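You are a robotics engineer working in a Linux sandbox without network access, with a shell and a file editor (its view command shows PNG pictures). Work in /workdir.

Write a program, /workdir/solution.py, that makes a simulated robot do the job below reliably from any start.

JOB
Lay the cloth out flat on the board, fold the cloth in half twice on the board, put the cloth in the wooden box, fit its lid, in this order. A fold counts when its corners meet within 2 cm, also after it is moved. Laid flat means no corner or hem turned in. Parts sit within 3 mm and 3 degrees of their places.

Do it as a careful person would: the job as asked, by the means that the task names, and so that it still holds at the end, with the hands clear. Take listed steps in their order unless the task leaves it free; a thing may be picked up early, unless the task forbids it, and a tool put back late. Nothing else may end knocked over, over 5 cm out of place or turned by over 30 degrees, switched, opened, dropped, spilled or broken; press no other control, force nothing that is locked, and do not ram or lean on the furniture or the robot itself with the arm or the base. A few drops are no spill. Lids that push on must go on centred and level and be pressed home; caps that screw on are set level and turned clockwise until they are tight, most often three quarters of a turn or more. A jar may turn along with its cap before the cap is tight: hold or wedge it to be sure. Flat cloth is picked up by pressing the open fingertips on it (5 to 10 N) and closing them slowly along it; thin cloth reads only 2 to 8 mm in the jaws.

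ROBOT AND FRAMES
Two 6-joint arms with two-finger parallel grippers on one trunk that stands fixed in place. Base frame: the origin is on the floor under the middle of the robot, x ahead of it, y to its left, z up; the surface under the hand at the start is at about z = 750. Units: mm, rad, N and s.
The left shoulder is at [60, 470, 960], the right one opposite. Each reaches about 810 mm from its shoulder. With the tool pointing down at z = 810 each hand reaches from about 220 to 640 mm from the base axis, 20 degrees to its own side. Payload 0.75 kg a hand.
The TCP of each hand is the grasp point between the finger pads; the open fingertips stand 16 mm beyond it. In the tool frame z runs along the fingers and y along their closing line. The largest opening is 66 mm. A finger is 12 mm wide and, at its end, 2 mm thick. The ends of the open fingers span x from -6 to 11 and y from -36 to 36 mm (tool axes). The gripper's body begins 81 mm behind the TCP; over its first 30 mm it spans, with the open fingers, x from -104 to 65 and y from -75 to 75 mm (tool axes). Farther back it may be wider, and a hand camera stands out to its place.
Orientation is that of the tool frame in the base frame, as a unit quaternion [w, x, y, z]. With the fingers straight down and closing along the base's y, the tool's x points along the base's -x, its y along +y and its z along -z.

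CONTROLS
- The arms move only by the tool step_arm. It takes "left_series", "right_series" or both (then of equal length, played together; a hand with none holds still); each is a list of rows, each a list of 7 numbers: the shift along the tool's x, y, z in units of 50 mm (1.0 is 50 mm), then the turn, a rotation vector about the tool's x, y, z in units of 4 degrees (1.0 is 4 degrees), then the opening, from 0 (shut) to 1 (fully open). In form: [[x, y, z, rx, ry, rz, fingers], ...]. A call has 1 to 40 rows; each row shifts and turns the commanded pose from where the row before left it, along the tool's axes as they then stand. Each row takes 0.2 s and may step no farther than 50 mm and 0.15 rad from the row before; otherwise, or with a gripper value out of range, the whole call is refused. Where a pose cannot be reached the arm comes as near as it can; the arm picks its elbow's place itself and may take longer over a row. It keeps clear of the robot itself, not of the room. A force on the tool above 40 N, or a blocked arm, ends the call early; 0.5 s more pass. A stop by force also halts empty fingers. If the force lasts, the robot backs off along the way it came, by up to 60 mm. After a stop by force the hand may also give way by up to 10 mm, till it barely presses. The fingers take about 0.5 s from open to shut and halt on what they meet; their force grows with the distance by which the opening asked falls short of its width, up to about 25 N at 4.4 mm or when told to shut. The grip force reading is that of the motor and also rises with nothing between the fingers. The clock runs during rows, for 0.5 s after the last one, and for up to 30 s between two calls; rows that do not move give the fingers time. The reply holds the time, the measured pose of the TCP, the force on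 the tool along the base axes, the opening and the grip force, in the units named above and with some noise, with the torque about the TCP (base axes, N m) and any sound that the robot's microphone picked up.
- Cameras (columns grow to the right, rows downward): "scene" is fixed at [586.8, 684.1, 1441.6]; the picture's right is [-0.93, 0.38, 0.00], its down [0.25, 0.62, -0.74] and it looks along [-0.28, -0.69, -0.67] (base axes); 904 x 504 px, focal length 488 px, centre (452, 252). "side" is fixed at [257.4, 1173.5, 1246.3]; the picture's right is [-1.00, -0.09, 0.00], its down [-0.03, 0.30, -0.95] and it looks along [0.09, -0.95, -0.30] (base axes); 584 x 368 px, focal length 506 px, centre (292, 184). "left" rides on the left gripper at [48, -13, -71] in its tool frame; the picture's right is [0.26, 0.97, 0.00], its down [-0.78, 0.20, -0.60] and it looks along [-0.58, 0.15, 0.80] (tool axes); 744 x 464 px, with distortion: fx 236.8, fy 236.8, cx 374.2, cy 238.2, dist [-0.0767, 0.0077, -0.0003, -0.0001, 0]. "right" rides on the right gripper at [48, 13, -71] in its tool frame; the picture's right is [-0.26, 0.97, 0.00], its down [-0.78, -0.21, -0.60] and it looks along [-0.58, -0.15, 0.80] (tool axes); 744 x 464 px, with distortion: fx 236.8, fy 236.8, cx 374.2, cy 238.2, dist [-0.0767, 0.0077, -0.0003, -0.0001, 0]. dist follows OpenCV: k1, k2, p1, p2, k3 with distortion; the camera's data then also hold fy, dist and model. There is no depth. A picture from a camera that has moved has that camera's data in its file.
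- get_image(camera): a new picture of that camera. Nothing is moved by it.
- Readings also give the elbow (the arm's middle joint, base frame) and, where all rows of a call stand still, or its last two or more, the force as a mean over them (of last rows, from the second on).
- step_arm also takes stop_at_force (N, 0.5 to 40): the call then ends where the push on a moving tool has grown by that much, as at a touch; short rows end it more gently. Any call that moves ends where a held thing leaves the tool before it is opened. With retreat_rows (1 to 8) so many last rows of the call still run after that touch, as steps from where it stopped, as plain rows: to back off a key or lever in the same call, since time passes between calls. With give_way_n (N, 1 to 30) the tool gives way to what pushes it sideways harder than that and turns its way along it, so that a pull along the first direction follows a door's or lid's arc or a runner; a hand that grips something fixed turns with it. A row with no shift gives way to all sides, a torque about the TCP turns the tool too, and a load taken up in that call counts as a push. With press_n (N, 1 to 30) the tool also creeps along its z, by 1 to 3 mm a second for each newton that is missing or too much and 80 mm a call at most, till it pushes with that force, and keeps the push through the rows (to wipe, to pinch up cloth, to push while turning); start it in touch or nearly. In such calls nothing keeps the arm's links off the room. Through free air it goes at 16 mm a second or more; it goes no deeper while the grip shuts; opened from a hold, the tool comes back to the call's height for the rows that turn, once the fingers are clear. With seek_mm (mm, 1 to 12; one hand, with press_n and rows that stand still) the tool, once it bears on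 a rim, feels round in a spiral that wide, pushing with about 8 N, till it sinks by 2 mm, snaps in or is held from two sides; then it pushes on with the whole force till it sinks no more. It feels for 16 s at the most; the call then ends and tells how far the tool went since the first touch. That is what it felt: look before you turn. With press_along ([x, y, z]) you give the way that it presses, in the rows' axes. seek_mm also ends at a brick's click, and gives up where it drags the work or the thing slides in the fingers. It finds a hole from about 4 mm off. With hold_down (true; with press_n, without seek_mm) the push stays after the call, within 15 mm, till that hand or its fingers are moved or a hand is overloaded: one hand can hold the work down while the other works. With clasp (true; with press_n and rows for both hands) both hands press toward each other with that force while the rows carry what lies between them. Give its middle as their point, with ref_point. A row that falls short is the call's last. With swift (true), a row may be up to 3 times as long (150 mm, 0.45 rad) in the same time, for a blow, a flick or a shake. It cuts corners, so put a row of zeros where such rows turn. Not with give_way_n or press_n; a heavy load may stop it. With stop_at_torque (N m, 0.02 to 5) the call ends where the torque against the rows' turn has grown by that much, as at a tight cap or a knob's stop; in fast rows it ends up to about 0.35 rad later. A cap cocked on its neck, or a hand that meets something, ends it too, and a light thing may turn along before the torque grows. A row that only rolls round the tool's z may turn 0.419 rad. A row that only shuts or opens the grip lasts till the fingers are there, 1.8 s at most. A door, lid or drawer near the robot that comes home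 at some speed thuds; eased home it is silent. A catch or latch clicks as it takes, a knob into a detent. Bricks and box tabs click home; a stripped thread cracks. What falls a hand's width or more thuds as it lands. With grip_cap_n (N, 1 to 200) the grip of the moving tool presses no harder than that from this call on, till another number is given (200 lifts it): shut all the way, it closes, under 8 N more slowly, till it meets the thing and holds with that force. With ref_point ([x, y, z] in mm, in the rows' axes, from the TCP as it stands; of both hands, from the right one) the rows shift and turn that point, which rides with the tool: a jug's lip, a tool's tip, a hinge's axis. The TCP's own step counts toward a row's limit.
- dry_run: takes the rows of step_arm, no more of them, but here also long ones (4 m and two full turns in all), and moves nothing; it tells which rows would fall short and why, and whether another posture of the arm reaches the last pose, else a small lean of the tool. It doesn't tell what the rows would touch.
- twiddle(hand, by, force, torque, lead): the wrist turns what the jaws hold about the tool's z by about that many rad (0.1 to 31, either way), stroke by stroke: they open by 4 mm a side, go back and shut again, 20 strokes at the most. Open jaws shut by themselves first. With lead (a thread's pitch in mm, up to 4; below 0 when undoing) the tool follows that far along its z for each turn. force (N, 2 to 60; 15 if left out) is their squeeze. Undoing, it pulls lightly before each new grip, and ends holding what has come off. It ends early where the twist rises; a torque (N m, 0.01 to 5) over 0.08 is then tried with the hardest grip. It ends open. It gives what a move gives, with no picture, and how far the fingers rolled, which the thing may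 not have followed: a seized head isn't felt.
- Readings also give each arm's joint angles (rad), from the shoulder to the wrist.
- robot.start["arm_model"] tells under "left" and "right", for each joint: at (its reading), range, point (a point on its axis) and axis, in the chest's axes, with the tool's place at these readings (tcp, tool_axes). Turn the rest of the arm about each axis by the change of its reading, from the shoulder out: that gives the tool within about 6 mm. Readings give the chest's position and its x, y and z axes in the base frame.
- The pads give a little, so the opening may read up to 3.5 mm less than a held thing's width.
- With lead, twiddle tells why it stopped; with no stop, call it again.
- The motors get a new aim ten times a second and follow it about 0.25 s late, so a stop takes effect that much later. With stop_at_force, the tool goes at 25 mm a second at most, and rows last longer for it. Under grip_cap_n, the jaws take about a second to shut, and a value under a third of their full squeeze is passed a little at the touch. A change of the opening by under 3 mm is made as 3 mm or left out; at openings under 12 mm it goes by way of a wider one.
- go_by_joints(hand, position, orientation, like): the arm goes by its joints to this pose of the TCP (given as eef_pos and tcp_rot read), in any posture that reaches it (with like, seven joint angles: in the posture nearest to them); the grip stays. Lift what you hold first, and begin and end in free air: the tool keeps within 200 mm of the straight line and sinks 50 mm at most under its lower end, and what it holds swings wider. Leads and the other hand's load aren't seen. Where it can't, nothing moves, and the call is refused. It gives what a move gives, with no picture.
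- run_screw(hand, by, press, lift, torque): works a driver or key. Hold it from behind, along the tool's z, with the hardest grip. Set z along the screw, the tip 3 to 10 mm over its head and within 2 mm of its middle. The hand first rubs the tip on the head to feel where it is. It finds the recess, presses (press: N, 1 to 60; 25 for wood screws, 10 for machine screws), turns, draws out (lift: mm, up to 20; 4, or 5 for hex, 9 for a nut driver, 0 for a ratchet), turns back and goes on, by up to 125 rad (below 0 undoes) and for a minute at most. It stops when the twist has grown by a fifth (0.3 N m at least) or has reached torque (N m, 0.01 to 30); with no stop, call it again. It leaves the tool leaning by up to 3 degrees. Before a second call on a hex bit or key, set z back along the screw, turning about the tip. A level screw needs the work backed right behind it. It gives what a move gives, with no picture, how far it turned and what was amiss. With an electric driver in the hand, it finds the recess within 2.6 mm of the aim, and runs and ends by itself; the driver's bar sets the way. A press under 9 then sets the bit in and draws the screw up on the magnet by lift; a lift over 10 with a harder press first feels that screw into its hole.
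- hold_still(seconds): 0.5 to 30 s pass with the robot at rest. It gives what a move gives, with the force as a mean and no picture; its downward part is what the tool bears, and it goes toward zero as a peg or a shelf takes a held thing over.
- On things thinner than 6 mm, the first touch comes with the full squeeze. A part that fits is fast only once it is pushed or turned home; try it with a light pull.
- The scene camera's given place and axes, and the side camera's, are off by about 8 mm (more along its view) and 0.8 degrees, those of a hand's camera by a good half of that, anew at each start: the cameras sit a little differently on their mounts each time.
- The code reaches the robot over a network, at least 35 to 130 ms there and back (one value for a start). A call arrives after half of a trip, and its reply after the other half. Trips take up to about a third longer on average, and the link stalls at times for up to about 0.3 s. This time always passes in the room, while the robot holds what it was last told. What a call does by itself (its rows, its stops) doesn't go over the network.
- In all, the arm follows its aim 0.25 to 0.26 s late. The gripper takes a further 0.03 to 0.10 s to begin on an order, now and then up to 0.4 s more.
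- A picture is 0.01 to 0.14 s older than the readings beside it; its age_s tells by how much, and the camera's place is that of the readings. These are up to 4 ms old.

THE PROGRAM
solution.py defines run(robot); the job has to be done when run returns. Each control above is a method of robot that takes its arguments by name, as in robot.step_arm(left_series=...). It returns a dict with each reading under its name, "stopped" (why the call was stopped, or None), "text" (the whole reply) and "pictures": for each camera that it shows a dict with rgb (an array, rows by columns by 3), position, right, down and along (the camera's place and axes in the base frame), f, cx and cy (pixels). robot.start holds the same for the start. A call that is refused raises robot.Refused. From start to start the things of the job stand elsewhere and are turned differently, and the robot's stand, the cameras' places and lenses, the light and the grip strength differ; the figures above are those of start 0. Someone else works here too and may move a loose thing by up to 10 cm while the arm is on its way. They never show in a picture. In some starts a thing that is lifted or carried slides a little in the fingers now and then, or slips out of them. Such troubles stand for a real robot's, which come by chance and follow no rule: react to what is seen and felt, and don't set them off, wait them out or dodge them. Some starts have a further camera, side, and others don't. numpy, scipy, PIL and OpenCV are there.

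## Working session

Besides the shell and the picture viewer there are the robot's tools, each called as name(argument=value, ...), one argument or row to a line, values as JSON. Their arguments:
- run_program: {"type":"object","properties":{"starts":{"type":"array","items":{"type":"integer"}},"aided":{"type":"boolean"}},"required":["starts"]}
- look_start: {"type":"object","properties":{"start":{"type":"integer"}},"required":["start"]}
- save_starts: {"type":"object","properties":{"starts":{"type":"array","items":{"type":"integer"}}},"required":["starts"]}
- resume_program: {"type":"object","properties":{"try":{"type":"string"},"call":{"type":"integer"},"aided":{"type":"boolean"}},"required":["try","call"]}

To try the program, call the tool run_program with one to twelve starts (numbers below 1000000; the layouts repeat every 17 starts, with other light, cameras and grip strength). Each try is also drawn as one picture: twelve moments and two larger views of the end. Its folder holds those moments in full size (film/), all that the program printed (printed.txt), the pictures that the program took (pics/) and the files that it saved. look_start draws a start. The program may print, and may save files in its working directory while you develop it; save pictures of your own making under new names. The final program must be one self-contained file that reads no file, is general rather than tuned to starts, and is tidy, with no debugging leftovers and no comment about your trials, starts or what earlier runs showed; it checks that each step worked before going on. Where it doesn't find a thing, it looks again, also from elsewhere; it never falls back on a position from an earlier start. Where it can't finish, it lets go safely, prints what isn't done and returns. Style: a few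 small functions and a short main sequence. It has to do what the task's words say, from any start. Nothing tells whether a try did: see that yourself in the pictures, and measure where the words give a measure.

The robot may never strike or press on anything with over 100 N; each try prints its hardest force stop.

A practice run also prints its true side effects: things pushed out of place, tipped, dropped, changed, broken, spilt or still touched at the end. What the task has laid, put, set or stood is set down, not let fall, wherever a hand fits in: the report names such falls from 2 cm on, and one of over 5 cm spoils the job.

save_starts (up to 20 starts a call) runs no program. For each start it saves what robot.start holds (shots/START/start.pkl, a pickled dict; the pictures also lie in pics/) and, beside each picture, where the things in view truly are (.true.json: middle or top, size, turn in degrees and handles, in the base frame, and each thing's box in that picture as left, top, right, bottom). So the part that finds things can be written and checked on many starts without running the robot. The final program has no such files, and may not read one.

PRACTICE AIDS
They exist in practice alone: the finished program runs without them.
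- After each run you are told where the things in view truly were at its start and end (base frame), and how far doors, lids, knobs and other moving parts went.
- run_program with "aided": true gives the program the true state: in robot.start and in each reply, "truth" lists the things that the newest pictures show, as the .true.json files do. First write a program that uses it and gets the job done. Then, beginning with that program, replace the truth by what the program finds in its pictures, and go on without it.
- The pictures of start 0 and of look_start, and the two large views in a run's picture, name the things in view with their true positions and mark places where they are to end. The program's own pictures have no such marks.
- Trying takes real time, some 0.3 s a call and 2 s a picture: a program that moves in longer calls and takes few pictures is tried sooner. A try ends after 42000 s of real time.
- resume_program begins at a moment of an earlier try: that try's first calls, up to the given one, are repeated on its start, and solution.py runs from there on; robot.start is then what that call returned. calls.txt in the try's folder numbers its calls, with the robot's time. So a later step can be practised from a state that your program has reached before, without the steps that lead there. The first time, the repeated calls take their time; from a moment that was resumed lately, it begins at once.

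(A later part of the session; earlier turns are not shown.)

```bash
cd /workdir && ./pw 069 && wc -l src/*.py
```

```text
== 0: #21 flat? 0.2 [210 78 189 125] 23.4 439 [0.011, 0.07, 0.07, 0.076, 0.104] open=0.23 #40 pinched left 3.0 [8 -2 -4] #49 watch [28 2 -375] 156 [61 54 63] err [1 1 10] #50 turned [-9 25] #56 watch [-3 39 -372] 136 [64 72 88] err [-3 13 11] #57 turned [103 28] #63 watch [31 -6 -377] 164 [64 51 55] err [4 5 7] #69 bit 2.7 11.8 [57.2 5.4 -33.3] #71 combed 2.7 11.6 [5 4 -80] #78 watch [108 98 -526] 144 [137 137 137] err [80 132 -133] #78 TROUBLE [3.0, 26.4] the right hand does not reach [478 187 815] #93 except Trouble: lies_flat(find_cloth(rig,work_place(rig)),rig.board)  ~~~~~~~~~~^^^^^^^^^^^^^^^^^^^^^  File "solution.py", line 650, in find_cloth  cloth = Cloth(survey(rig, centre), centre, rig.board)  ~~~~~~^^^^^^^^^^^^^  File "solution.py", line 642, in survey  rig.move({arm: [rig.rise(arm), lookout(arm, centre), Step()] for arm in rig.arms})  ~~~~~~~~^^^^^^^^^^^^^^^^^^^^^^^^^^^^^^^^^^^^^^^^^^^^^^^^^^^^^^^^^^^^^^^^^^^^^^^^^^  File "solution.py", line 416, in move  raise Trouble(stopped) <run_path>.Trouble: stopped in row 2 (right hand): the arm was blocked (forearm on the other arm); the commanded pose is now the measured one    

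== 1: #21 flat? 0.24 [189 124 209 133] 28.7 438 [0.023, 0.051, 0.09, 0.103, 0.106] open=0.26 #40 pinched left 1.8 [28 -16 3] #49 watch [11 75 -393] 128 [60 70 82] err [-2 13 8] #50 turned [2 7] #56 watch [-45 55 -396] 8 [71 64 61] err [-4 7 3] #57 turned [79 4] #63 watch [45 65 -375] 132 [68 75 93] err [-2 19 23] #64 TROUBLE [1.8, 65.9] the right hand does not reach [409 171 1013] #71 flat? 0.19 [150 131 153 124] 19.0 171 [0.019, 0.023, 0.047, 0.067, 0.101] open=0.21   

== 12: #21 flat? 0.19 [102 198 60 191] 16.1 425 [0.029, 0.079, 0.101, 0.125] open=0.22 #41 pinched left 2.2 [18 3 -2] #50 watch [17 63 -397] 172 [120 83 89] err [-3 7 1] #51 turned [-9 3] #57 watch [-45 44 -380] 16 [117 79 69] err [-14 -6 15] #58 turned [60 20] #64 watch [23 49 -393] 164 [109 78 99] err [-4 1 2] #70 bit 2.2 0.0 [50.1 -27.2 -31.6] #70 TROUBLE [2.2, 2.2] the right hand does not reach [381 159 864] #78 flat? 0.16 [164 85 169 103] 21.2 150 [0.069, 0.074, 0.088, 0.096] open=0.19   

== 2: #21 flat? 0.17 [202 69 166 113] 16.7 469 [0.055, 0.069, 0.106, 0.108, 0.13] open=0.22 #40 pinched left 3.4 [-2 2 0] #50 turned [45 120] #56 watch [69 -20 -235] 4 [112 68 49] err [-6 -11 3] #57 turned [103 150] #63 watch [28 -69 -238] 164 [129 93 82] err [-7 -4 1] #69 bit 2.3 1.7 [46.4 2.1 -39.2] #71 combed 2.3 2.2 [2 3 -108] #78 watch [31 -38 -304] 144 [88 58 92] err [-0 -1 -6] #84 bit 1.9 11.9 [-18.5 -4.7 14.1] #95 watch [22 -33 -418] 136 [75 70 91] err [-6 -3 8] #96 turned [-6 0] #102 watch [-33 -32 -418] 28 [95 69 48] err [-5 2 9] #103 turned [51 0] #109 watch [21 -47 -425] 156 [72 70 82] err [1 -12 2] #115 bit 1.1 0.8 [45.5 -3.6 -14.1] #115 TROUBLE [1.1, 1.9] the left hand does not reach [394 -158 888] #123 flat? 0.22 [174 71 203 151] 17.3 148 [0.046, 0.05, 0.051, 0.086, 0.114] open=0.25   

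== 3: #21 flat? 0.19 [103 172 64 221] 8.6 427 [0.036, 0.075, 0.087, 0.095, 0.098] open=0.25 #42 pinched left 6.3 [4 -5 5] #51 watch [3 1 -398] 120 [32 31 57] err [1 -2 2] #52 turned [10 2] #58 watch [-0 10 -386] 136 [56 82 111] err [1 9 10] #64 bit 1.9 12.2 [57.4 7.4 -38.9] #66 combed 1.9 11.6 [10 2 -82] #73 watch [1 32 -397] 156 [94 101 125] err [-6 32 16] #79 bit 1.7 10.7 [-39.9 -3.3 -25.1] #90 watch [-43 34 -382] 12 [63 44 45] err [0 7 13] #91 turned [103 18] #97 watch [-45 -28 -393] 20 [109 70 65] err [-1 2 6] #98 turned [-9 7] #104 watch [6 52 -393] 132 [64 72 90] err [-2 1 7] #110 bit 2.1 1.4 [56.3 3.4 -35.5] #114 combed 1.3 0.0 [1 1 -113] #121 watch [15 62 -397] 128 [48 58 75] err [-3 -2 6] #127 bit 0.8 0.0 [-77.9 19.1 32 ] #132 level [(0.8, array([400., 150., 1079])), (1.7, array([400., -153., 1080]))] #137 laid [(0.8, array([283., 18., 770])), (1.7, array([284., -324., 772]))] #144 flat? 0.22 [115 287 10 267] 25.6 208 [0.041, 0.075] open=0.28   

== 8: #21 flat? 0.21 [118 214 75 190] 15.0 426 [0.016, 0.054, 0.07, 0.085, 0.093] open=0.23 #40 pinched left 2.4 [7 -3 -0] #49 watch [-12 39 -390] 136 [48 58 73] err [-4 -7 -3] #50 turned [-6 10] #56 watch [-44 24 -385] 12 [88 76 73] err [6 -6 2] #57 turned [67 15] #63 watch [-3 31 -381] 120 [34 48 72] err [-16 -16 4] #69 bit 1.9 10.2 [52.8 -11.7 -21.6] #71 combed 1.9 10.3 [5 3 -88] #78 watch [108 106 -525] 136 [146 146 146] err [93 31 -120] #78 TROUBLE [2.4, 26.6] the right hand does not reach [478 194 829] #94 Traceback (most recent call last):  File "solution.py", line 1273, in run  try: spread(rig)  ~~~~~~^^^^^  File "solution.py", line 922, in spread  raise Trouble("the cloth does not come to lie flat") <run_path>.Trouble: the cloth does not come to lie flat  During handling of the above exception, another exception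 occurred:  Traceback (most recent call last):  File "solution.py", line 1274, in run  except Trouble: lies_flat(find_cloth(rig,work_place(rig)),rig.board)  ~~~~~~~~~~^^^^^^^^^^^^^^^^^^^^^  File "solution.py", line 658, in find_cloth  raise Trouble("the cloth is not in view") <run_path>.Trouble: the cloth is not in view    

   87 src/a_head.py
  131 src/b_arm.py
  131 src/c_view.py
  157 src/d_rig.py
  154 src/e_sight.py
  276 src/f_cloth.py
   90 src/g_fold.py
  107 src/h_box.py
   50 src/i_main.py
 1183 total
```

```bash
cd /workdir && cat src/a_head.py src/b_*.py
```

```text
"""Spread a cloth on the board, fold it twice, put it in the wooden box and fit the lid.

Lengths are in mm and angles in rad, in the base frame. A hand's pose is the point between
its fingertips and the tool's rotation matrix.
"""
from collections import namedtuple
from contextlib import contextmanager, suppress
from itertools import combinations, permutations, product, zip_longest

import cv2
import numpy as np
from scipy import ndimage
from scipy.optimize import least_squares
from scipy.spatial.transform import Rotation

BOARD, BOARD_HEIGHT = 420.0, 6.0
CLOTH = 315.0
BOX, BOX_HEIGHT, BOX_DEPTH = 216.0, 45.0, 39.0
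LID_HEIGHT, LID_PLATE, KNOB = 14.0, 7.0, 28.0
UPPER_ARM, FOREARM, HAND, FINGER = np.array([59.55, 0.0, 300.0]), 300.0, 215.7, 16.0
HOOK = np.array([395.0, 85.0, 1345.0])
X, Y, UP = np.eye(3)
DEG, QUARTER = np.pi / 180, np.pi / 2

Square = namedtuple("Square", "centre yaw")
Corner = namedtuple("Corner", "place inward misfit", defaults=(0.0,))
Step = namedtuple("Step", "tip rot opening", defaults=(None, None, None))


class Trouble(Exception):
    """A step could not be done as planned."""


# ---------------------------------------------------------------- geometry

def turn(vector):
    return cv2.Rodrigues(np.asarray(vector, float))[0]


def turn_between(first, second):
    return Rotation.from_matrix(first.T @ second).as_rotvec()


def length(vectors):
    return np.linalg.norm(vectors, axis=-1)


def mix(first, second, share):
    return first + (second - first) * share


def heading(angle):
    return np.array([np.cos(angle), np.sin(angle), 0.0])


def bearing(vector):
    return np.arctan2(vector[1], vector[0])


def wrap(angle, period=2 * np.pi):
    return (angle + period / 2) % period - period / 2


def place_on(square, ahead, left, up=0.0):
    """A point given from the middle of a square, along its sides."""
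    return square.centre + turn(UP * square.yaw) @ np.array([ahead, left, up], float)


def off_centre(square, points):
    """How far points lie from the middle of a square, along whichever of its sides that is farther."""
    return abs((points - square.centre) @ turn(UP * square.yaw))[..., :2].max(-1)


def shifted(steps, shift):
    return {arm: Step(step.tip + shift, step.rot) for arm, step in steps.items()}


def pointing(yaw, lean=0.0):
    """Fingers down with the camera facing yaw, and the fingertips leant that way."""
    return turn(UP * yaw) @ turn(-Y * lean) @ np.diag([-1.0, 1.0, -1.0])


def sideways(arm, yaw, lean, roll=0):
    """Fingers turned toward the other arm, leant up from straight down and rolled, by these degrees."""
    return pointing(-arm.side * yaw * DEG, lean * DEG) @ turn(-UP * arm.side * roll * DEG)


# ---------------------------------------------------------------- arms

class Arm:
    """Kinematics of one arm, with the errors of its joints, its foot and its camera."""

    SPREAD = np.r_[np.array([1, .5, .5, 3, 3, 4]) * DEG, 6, 4, 3, 6, 6, 6, [.5 * DEG] * 3, .01, 2, 2]
    BODY = np.array([(x, y * side, z) for side in (1, -1) for x, y, z in (
        (0, 40, 0), (0, 68, -80), (-30, 76, -97), (30, 76, -97), (-104, 25, -100), (68, 25, -90))])

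    def __init__(self, name, reading):
        self.name, self.side = name, 1 if name == "left" else -1
        self.shoulder = np.array([60.0, 470.0 * self.side, 960.0])
        self.hook, self.backdrops = HOOK * [1, self.side, 1], None
        self.error = np.zeros(len(self.SPREAD))
        self.read(reading)
        self.aim, self.opening = None, 1.0
        self.goal = Step(*self.pose())
        picture = reading["pictures"][name]
        self.mount = (self.goal.rot.T @ (picture["position"] - self.goal.tip),
                      self.goal.rot.T @ camera_axes(picture))

    def read(self, reading):
        self.joints = np.delete(reading[self.name + "_joint angles"], 2)
        self.joints[[0, 3, 5]] *= -self.side
        self.planned = self.joints
        self.width = reading[self.name + "_width"]
        self.squeeze = reading[self.name + "_grasp_force"]

    @property
    def holding(self):
        return self.opening == 0 and self.width > .7

    def forward(self, q):
        upper = turn(UP * q[0]) @ turn(Y * q[1])
        fore = upper @ turn(Y * (q[2] - QUARTER))
        rot = fore @ turn(X * q[3]) @ turn(Y * q[4]) @ turn(X * q[5]) @ turn(Y * QUARTER)
        return self.shoulder + upper @ UPPER_ARM + fore[:, 0] * FOREARM + rot[:, 2] * HAND, rot

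    def pose(self, joints=None):
        """The true pose at these joint readings."""
        tip, rot = self.forward((self.joints if joints is None else joints) + self.error[:6])
        return tip + self.error[6:9], rot

    def solve(self, tip, rot):
        """The joint readings at a true pose; NaN where it is too far."""
        wrist = tip - self.error[6:9] - rot[:, 2] * HAND - self.shoulder
        out, far, upper = length(wrist[:2]), length(wrist), length(UPPER_ARM)
        if far > upper + FOREARM:
            return np.full(6, np.nan)
        lean = np.arctan2(out, wrist[2])
        lean -= np.arccos((upper ** 2 + far ** 2 - FOREARM ** 2) / (2 * upper * far))
        dip = np.arctan2(upper * np.cos(lean) - wrist[2], out - upper * np.sin(lean))
        lean -= np.arctan2(UPPER_ARM[0], UPPER_ARM[2])
        m = (turn(UP * bearing(wrist)) @ turn(Y * dip)).T @ rot @ turn(-Y * QUARTER)
        return np.array([bearing(wrist), lean, dip - lean + QUARTER, np.arctan2(m[1, 0], -m[2, 0]),
                         np.arccos(m[0, 0]), np.arctan2(m[0, 1], m[0, 2])]) - self.error[:6]

    def reaches(self, tip, rot):
        """Whether the joints allow a pose and the hand keeps off the robot's base plate."""
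        q = self.solve(tip, rot)
        body = tip + self.BODY @ rot.T
        over_plate = (body[:, 0] < 178) & (abs(body[:, 1]) < 660) & (body[:, 2] < 852)
        return bool(q[1] < 1.19 and .55 < q[2] < 2.9 and abs(q[3]) < 2.9 and .25 < q[4] < 2.12
                    and abs(q[5]) < 2.95 and not over_plate.any())

    def step_to(self, tip, rot, opening=None, back=0.0):
        """A step to this pose, or back from it along the fingers, which lean as far as the arm's reach asks."""
        axis = heading(bearing(tip - self.shoulder) - QUARTER)
        for angle in sorted(np.arange(-30, 76, 3) * DEG, key=abs):
            leant = turn(axis * angle) @ rot
            if self.reaches(tip - leant[:, 2] * back, leant):
                return Step(tip - leant[:, 2] * back, leant, opening)
        raise Trouble(f"the {self.name} hand does not reach {np.round(tip)}")

    def level_step(self, tip, yaw, opening, slack=0, least=0):
        """A step to tip with both fingertips level, facing within slack degrees of yaw; or None."""
        leans = range(least or -36, 46, 3)
        for lean, off in sorted(product(leans, range(-slack, slack + 1, 10)),
                                key=lambda choice: abs(choice[0] - 5) + abs(choice[1])):
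            rot = pointing(yaw + off * DEG, lean * DEG)
            if all(self.reaches(tip + UP * up, rot) for up in (-8, 60)):
                return Step(tip, rot, opening)
        return None

    @staticmethod
    def lag(joints, motion):
        """How far friction and weight keep the joints behind their aim in a motion."""
        forward = np.array([.15, -.1 - .5 * joints[1], .13, .2, .13, .2])
        backward = -np.array([.15, 1.34 + 1.3 * joints[1], .9, .2, .35, .2])
        return mix(backward, forward, np.clip(.5 + motion / (.3 * DEG), 0, 1)) * DEG

    def rows(self, aims):
        """The rows of step_arm that lead through these joint angles."""
        poses = [self.forward(aim) for aim in aims]
        return np.array([[*(b - a - (b_rot - a_rot)[:, 2] * FINGER) @ a_rot / 50,
                          *turn_between(a_rot, b_rot) / (4 * DEG), self.opening]
                         for (a, a_rot), (b, b_rot) in zip(poses, poses[1:])])

    def rows_needed(self, step, speed):
        if step.tip is None:
            return 1
        rows = self.rows(np.linspace(self.planned, self.solve(step.tip, step.rot), 7))
        return int(6 * max(length(rows[:, :3]).max() * 250 / speed, length(rows[:, 3:6]).max() / 1.9) + 1.6)

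    def rows_to(self, step, count):
        """Make a step the new goal. Gives its rows, which take up the lag as early as they can."""
        opening, aims = self.opening, [self.aim] * (count + 1)
        self.opening = opening if step.opening is None else step.opening
        if step.tip is not None:
            start, self.planned, self.goal = self.planned, self.solve(step.tip, step.rot), step
            lags = self.aim - start, self.lag(self.planned, self.planned - start)
            for ramp in range(1, count + 1):
                aims = np.linspace(start, self.planned, count + 1)
                aims += mix(*lags, np.minimum(np.arange(count + 1) / ramp, 1)[:, None])
                if (length(self.rows(aims)[:, :6].reshape(-1, 2, 3)) < (1, 2.14)).all():
                    break
        self.aim, rows = aims[-1], self.rows(aims)
        rows[:, 6] = np.linspace(opening, self.opening, count + 1)[1:]
        return rows.tolist()

    def view(self, picture, joints=None):
        """A picture of this hand's camera, placed where the camera truly is."""
        tip, rot = self.pose(joints)
        place, axes = self.mount
        place = place + self.error[9:12]
        edges = [np.cross(Y, 12 * X - place)]
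        edges += [np.cross([24, 0, 60], [8, 29 * side, 0] - place) * side for side in (1, -1)]
        return View(picture, tip + rot @ place, rot @ turn(self.error[12:15]) @ axes, self.error[15:],
                    rot @ np.transpose(edges))
```

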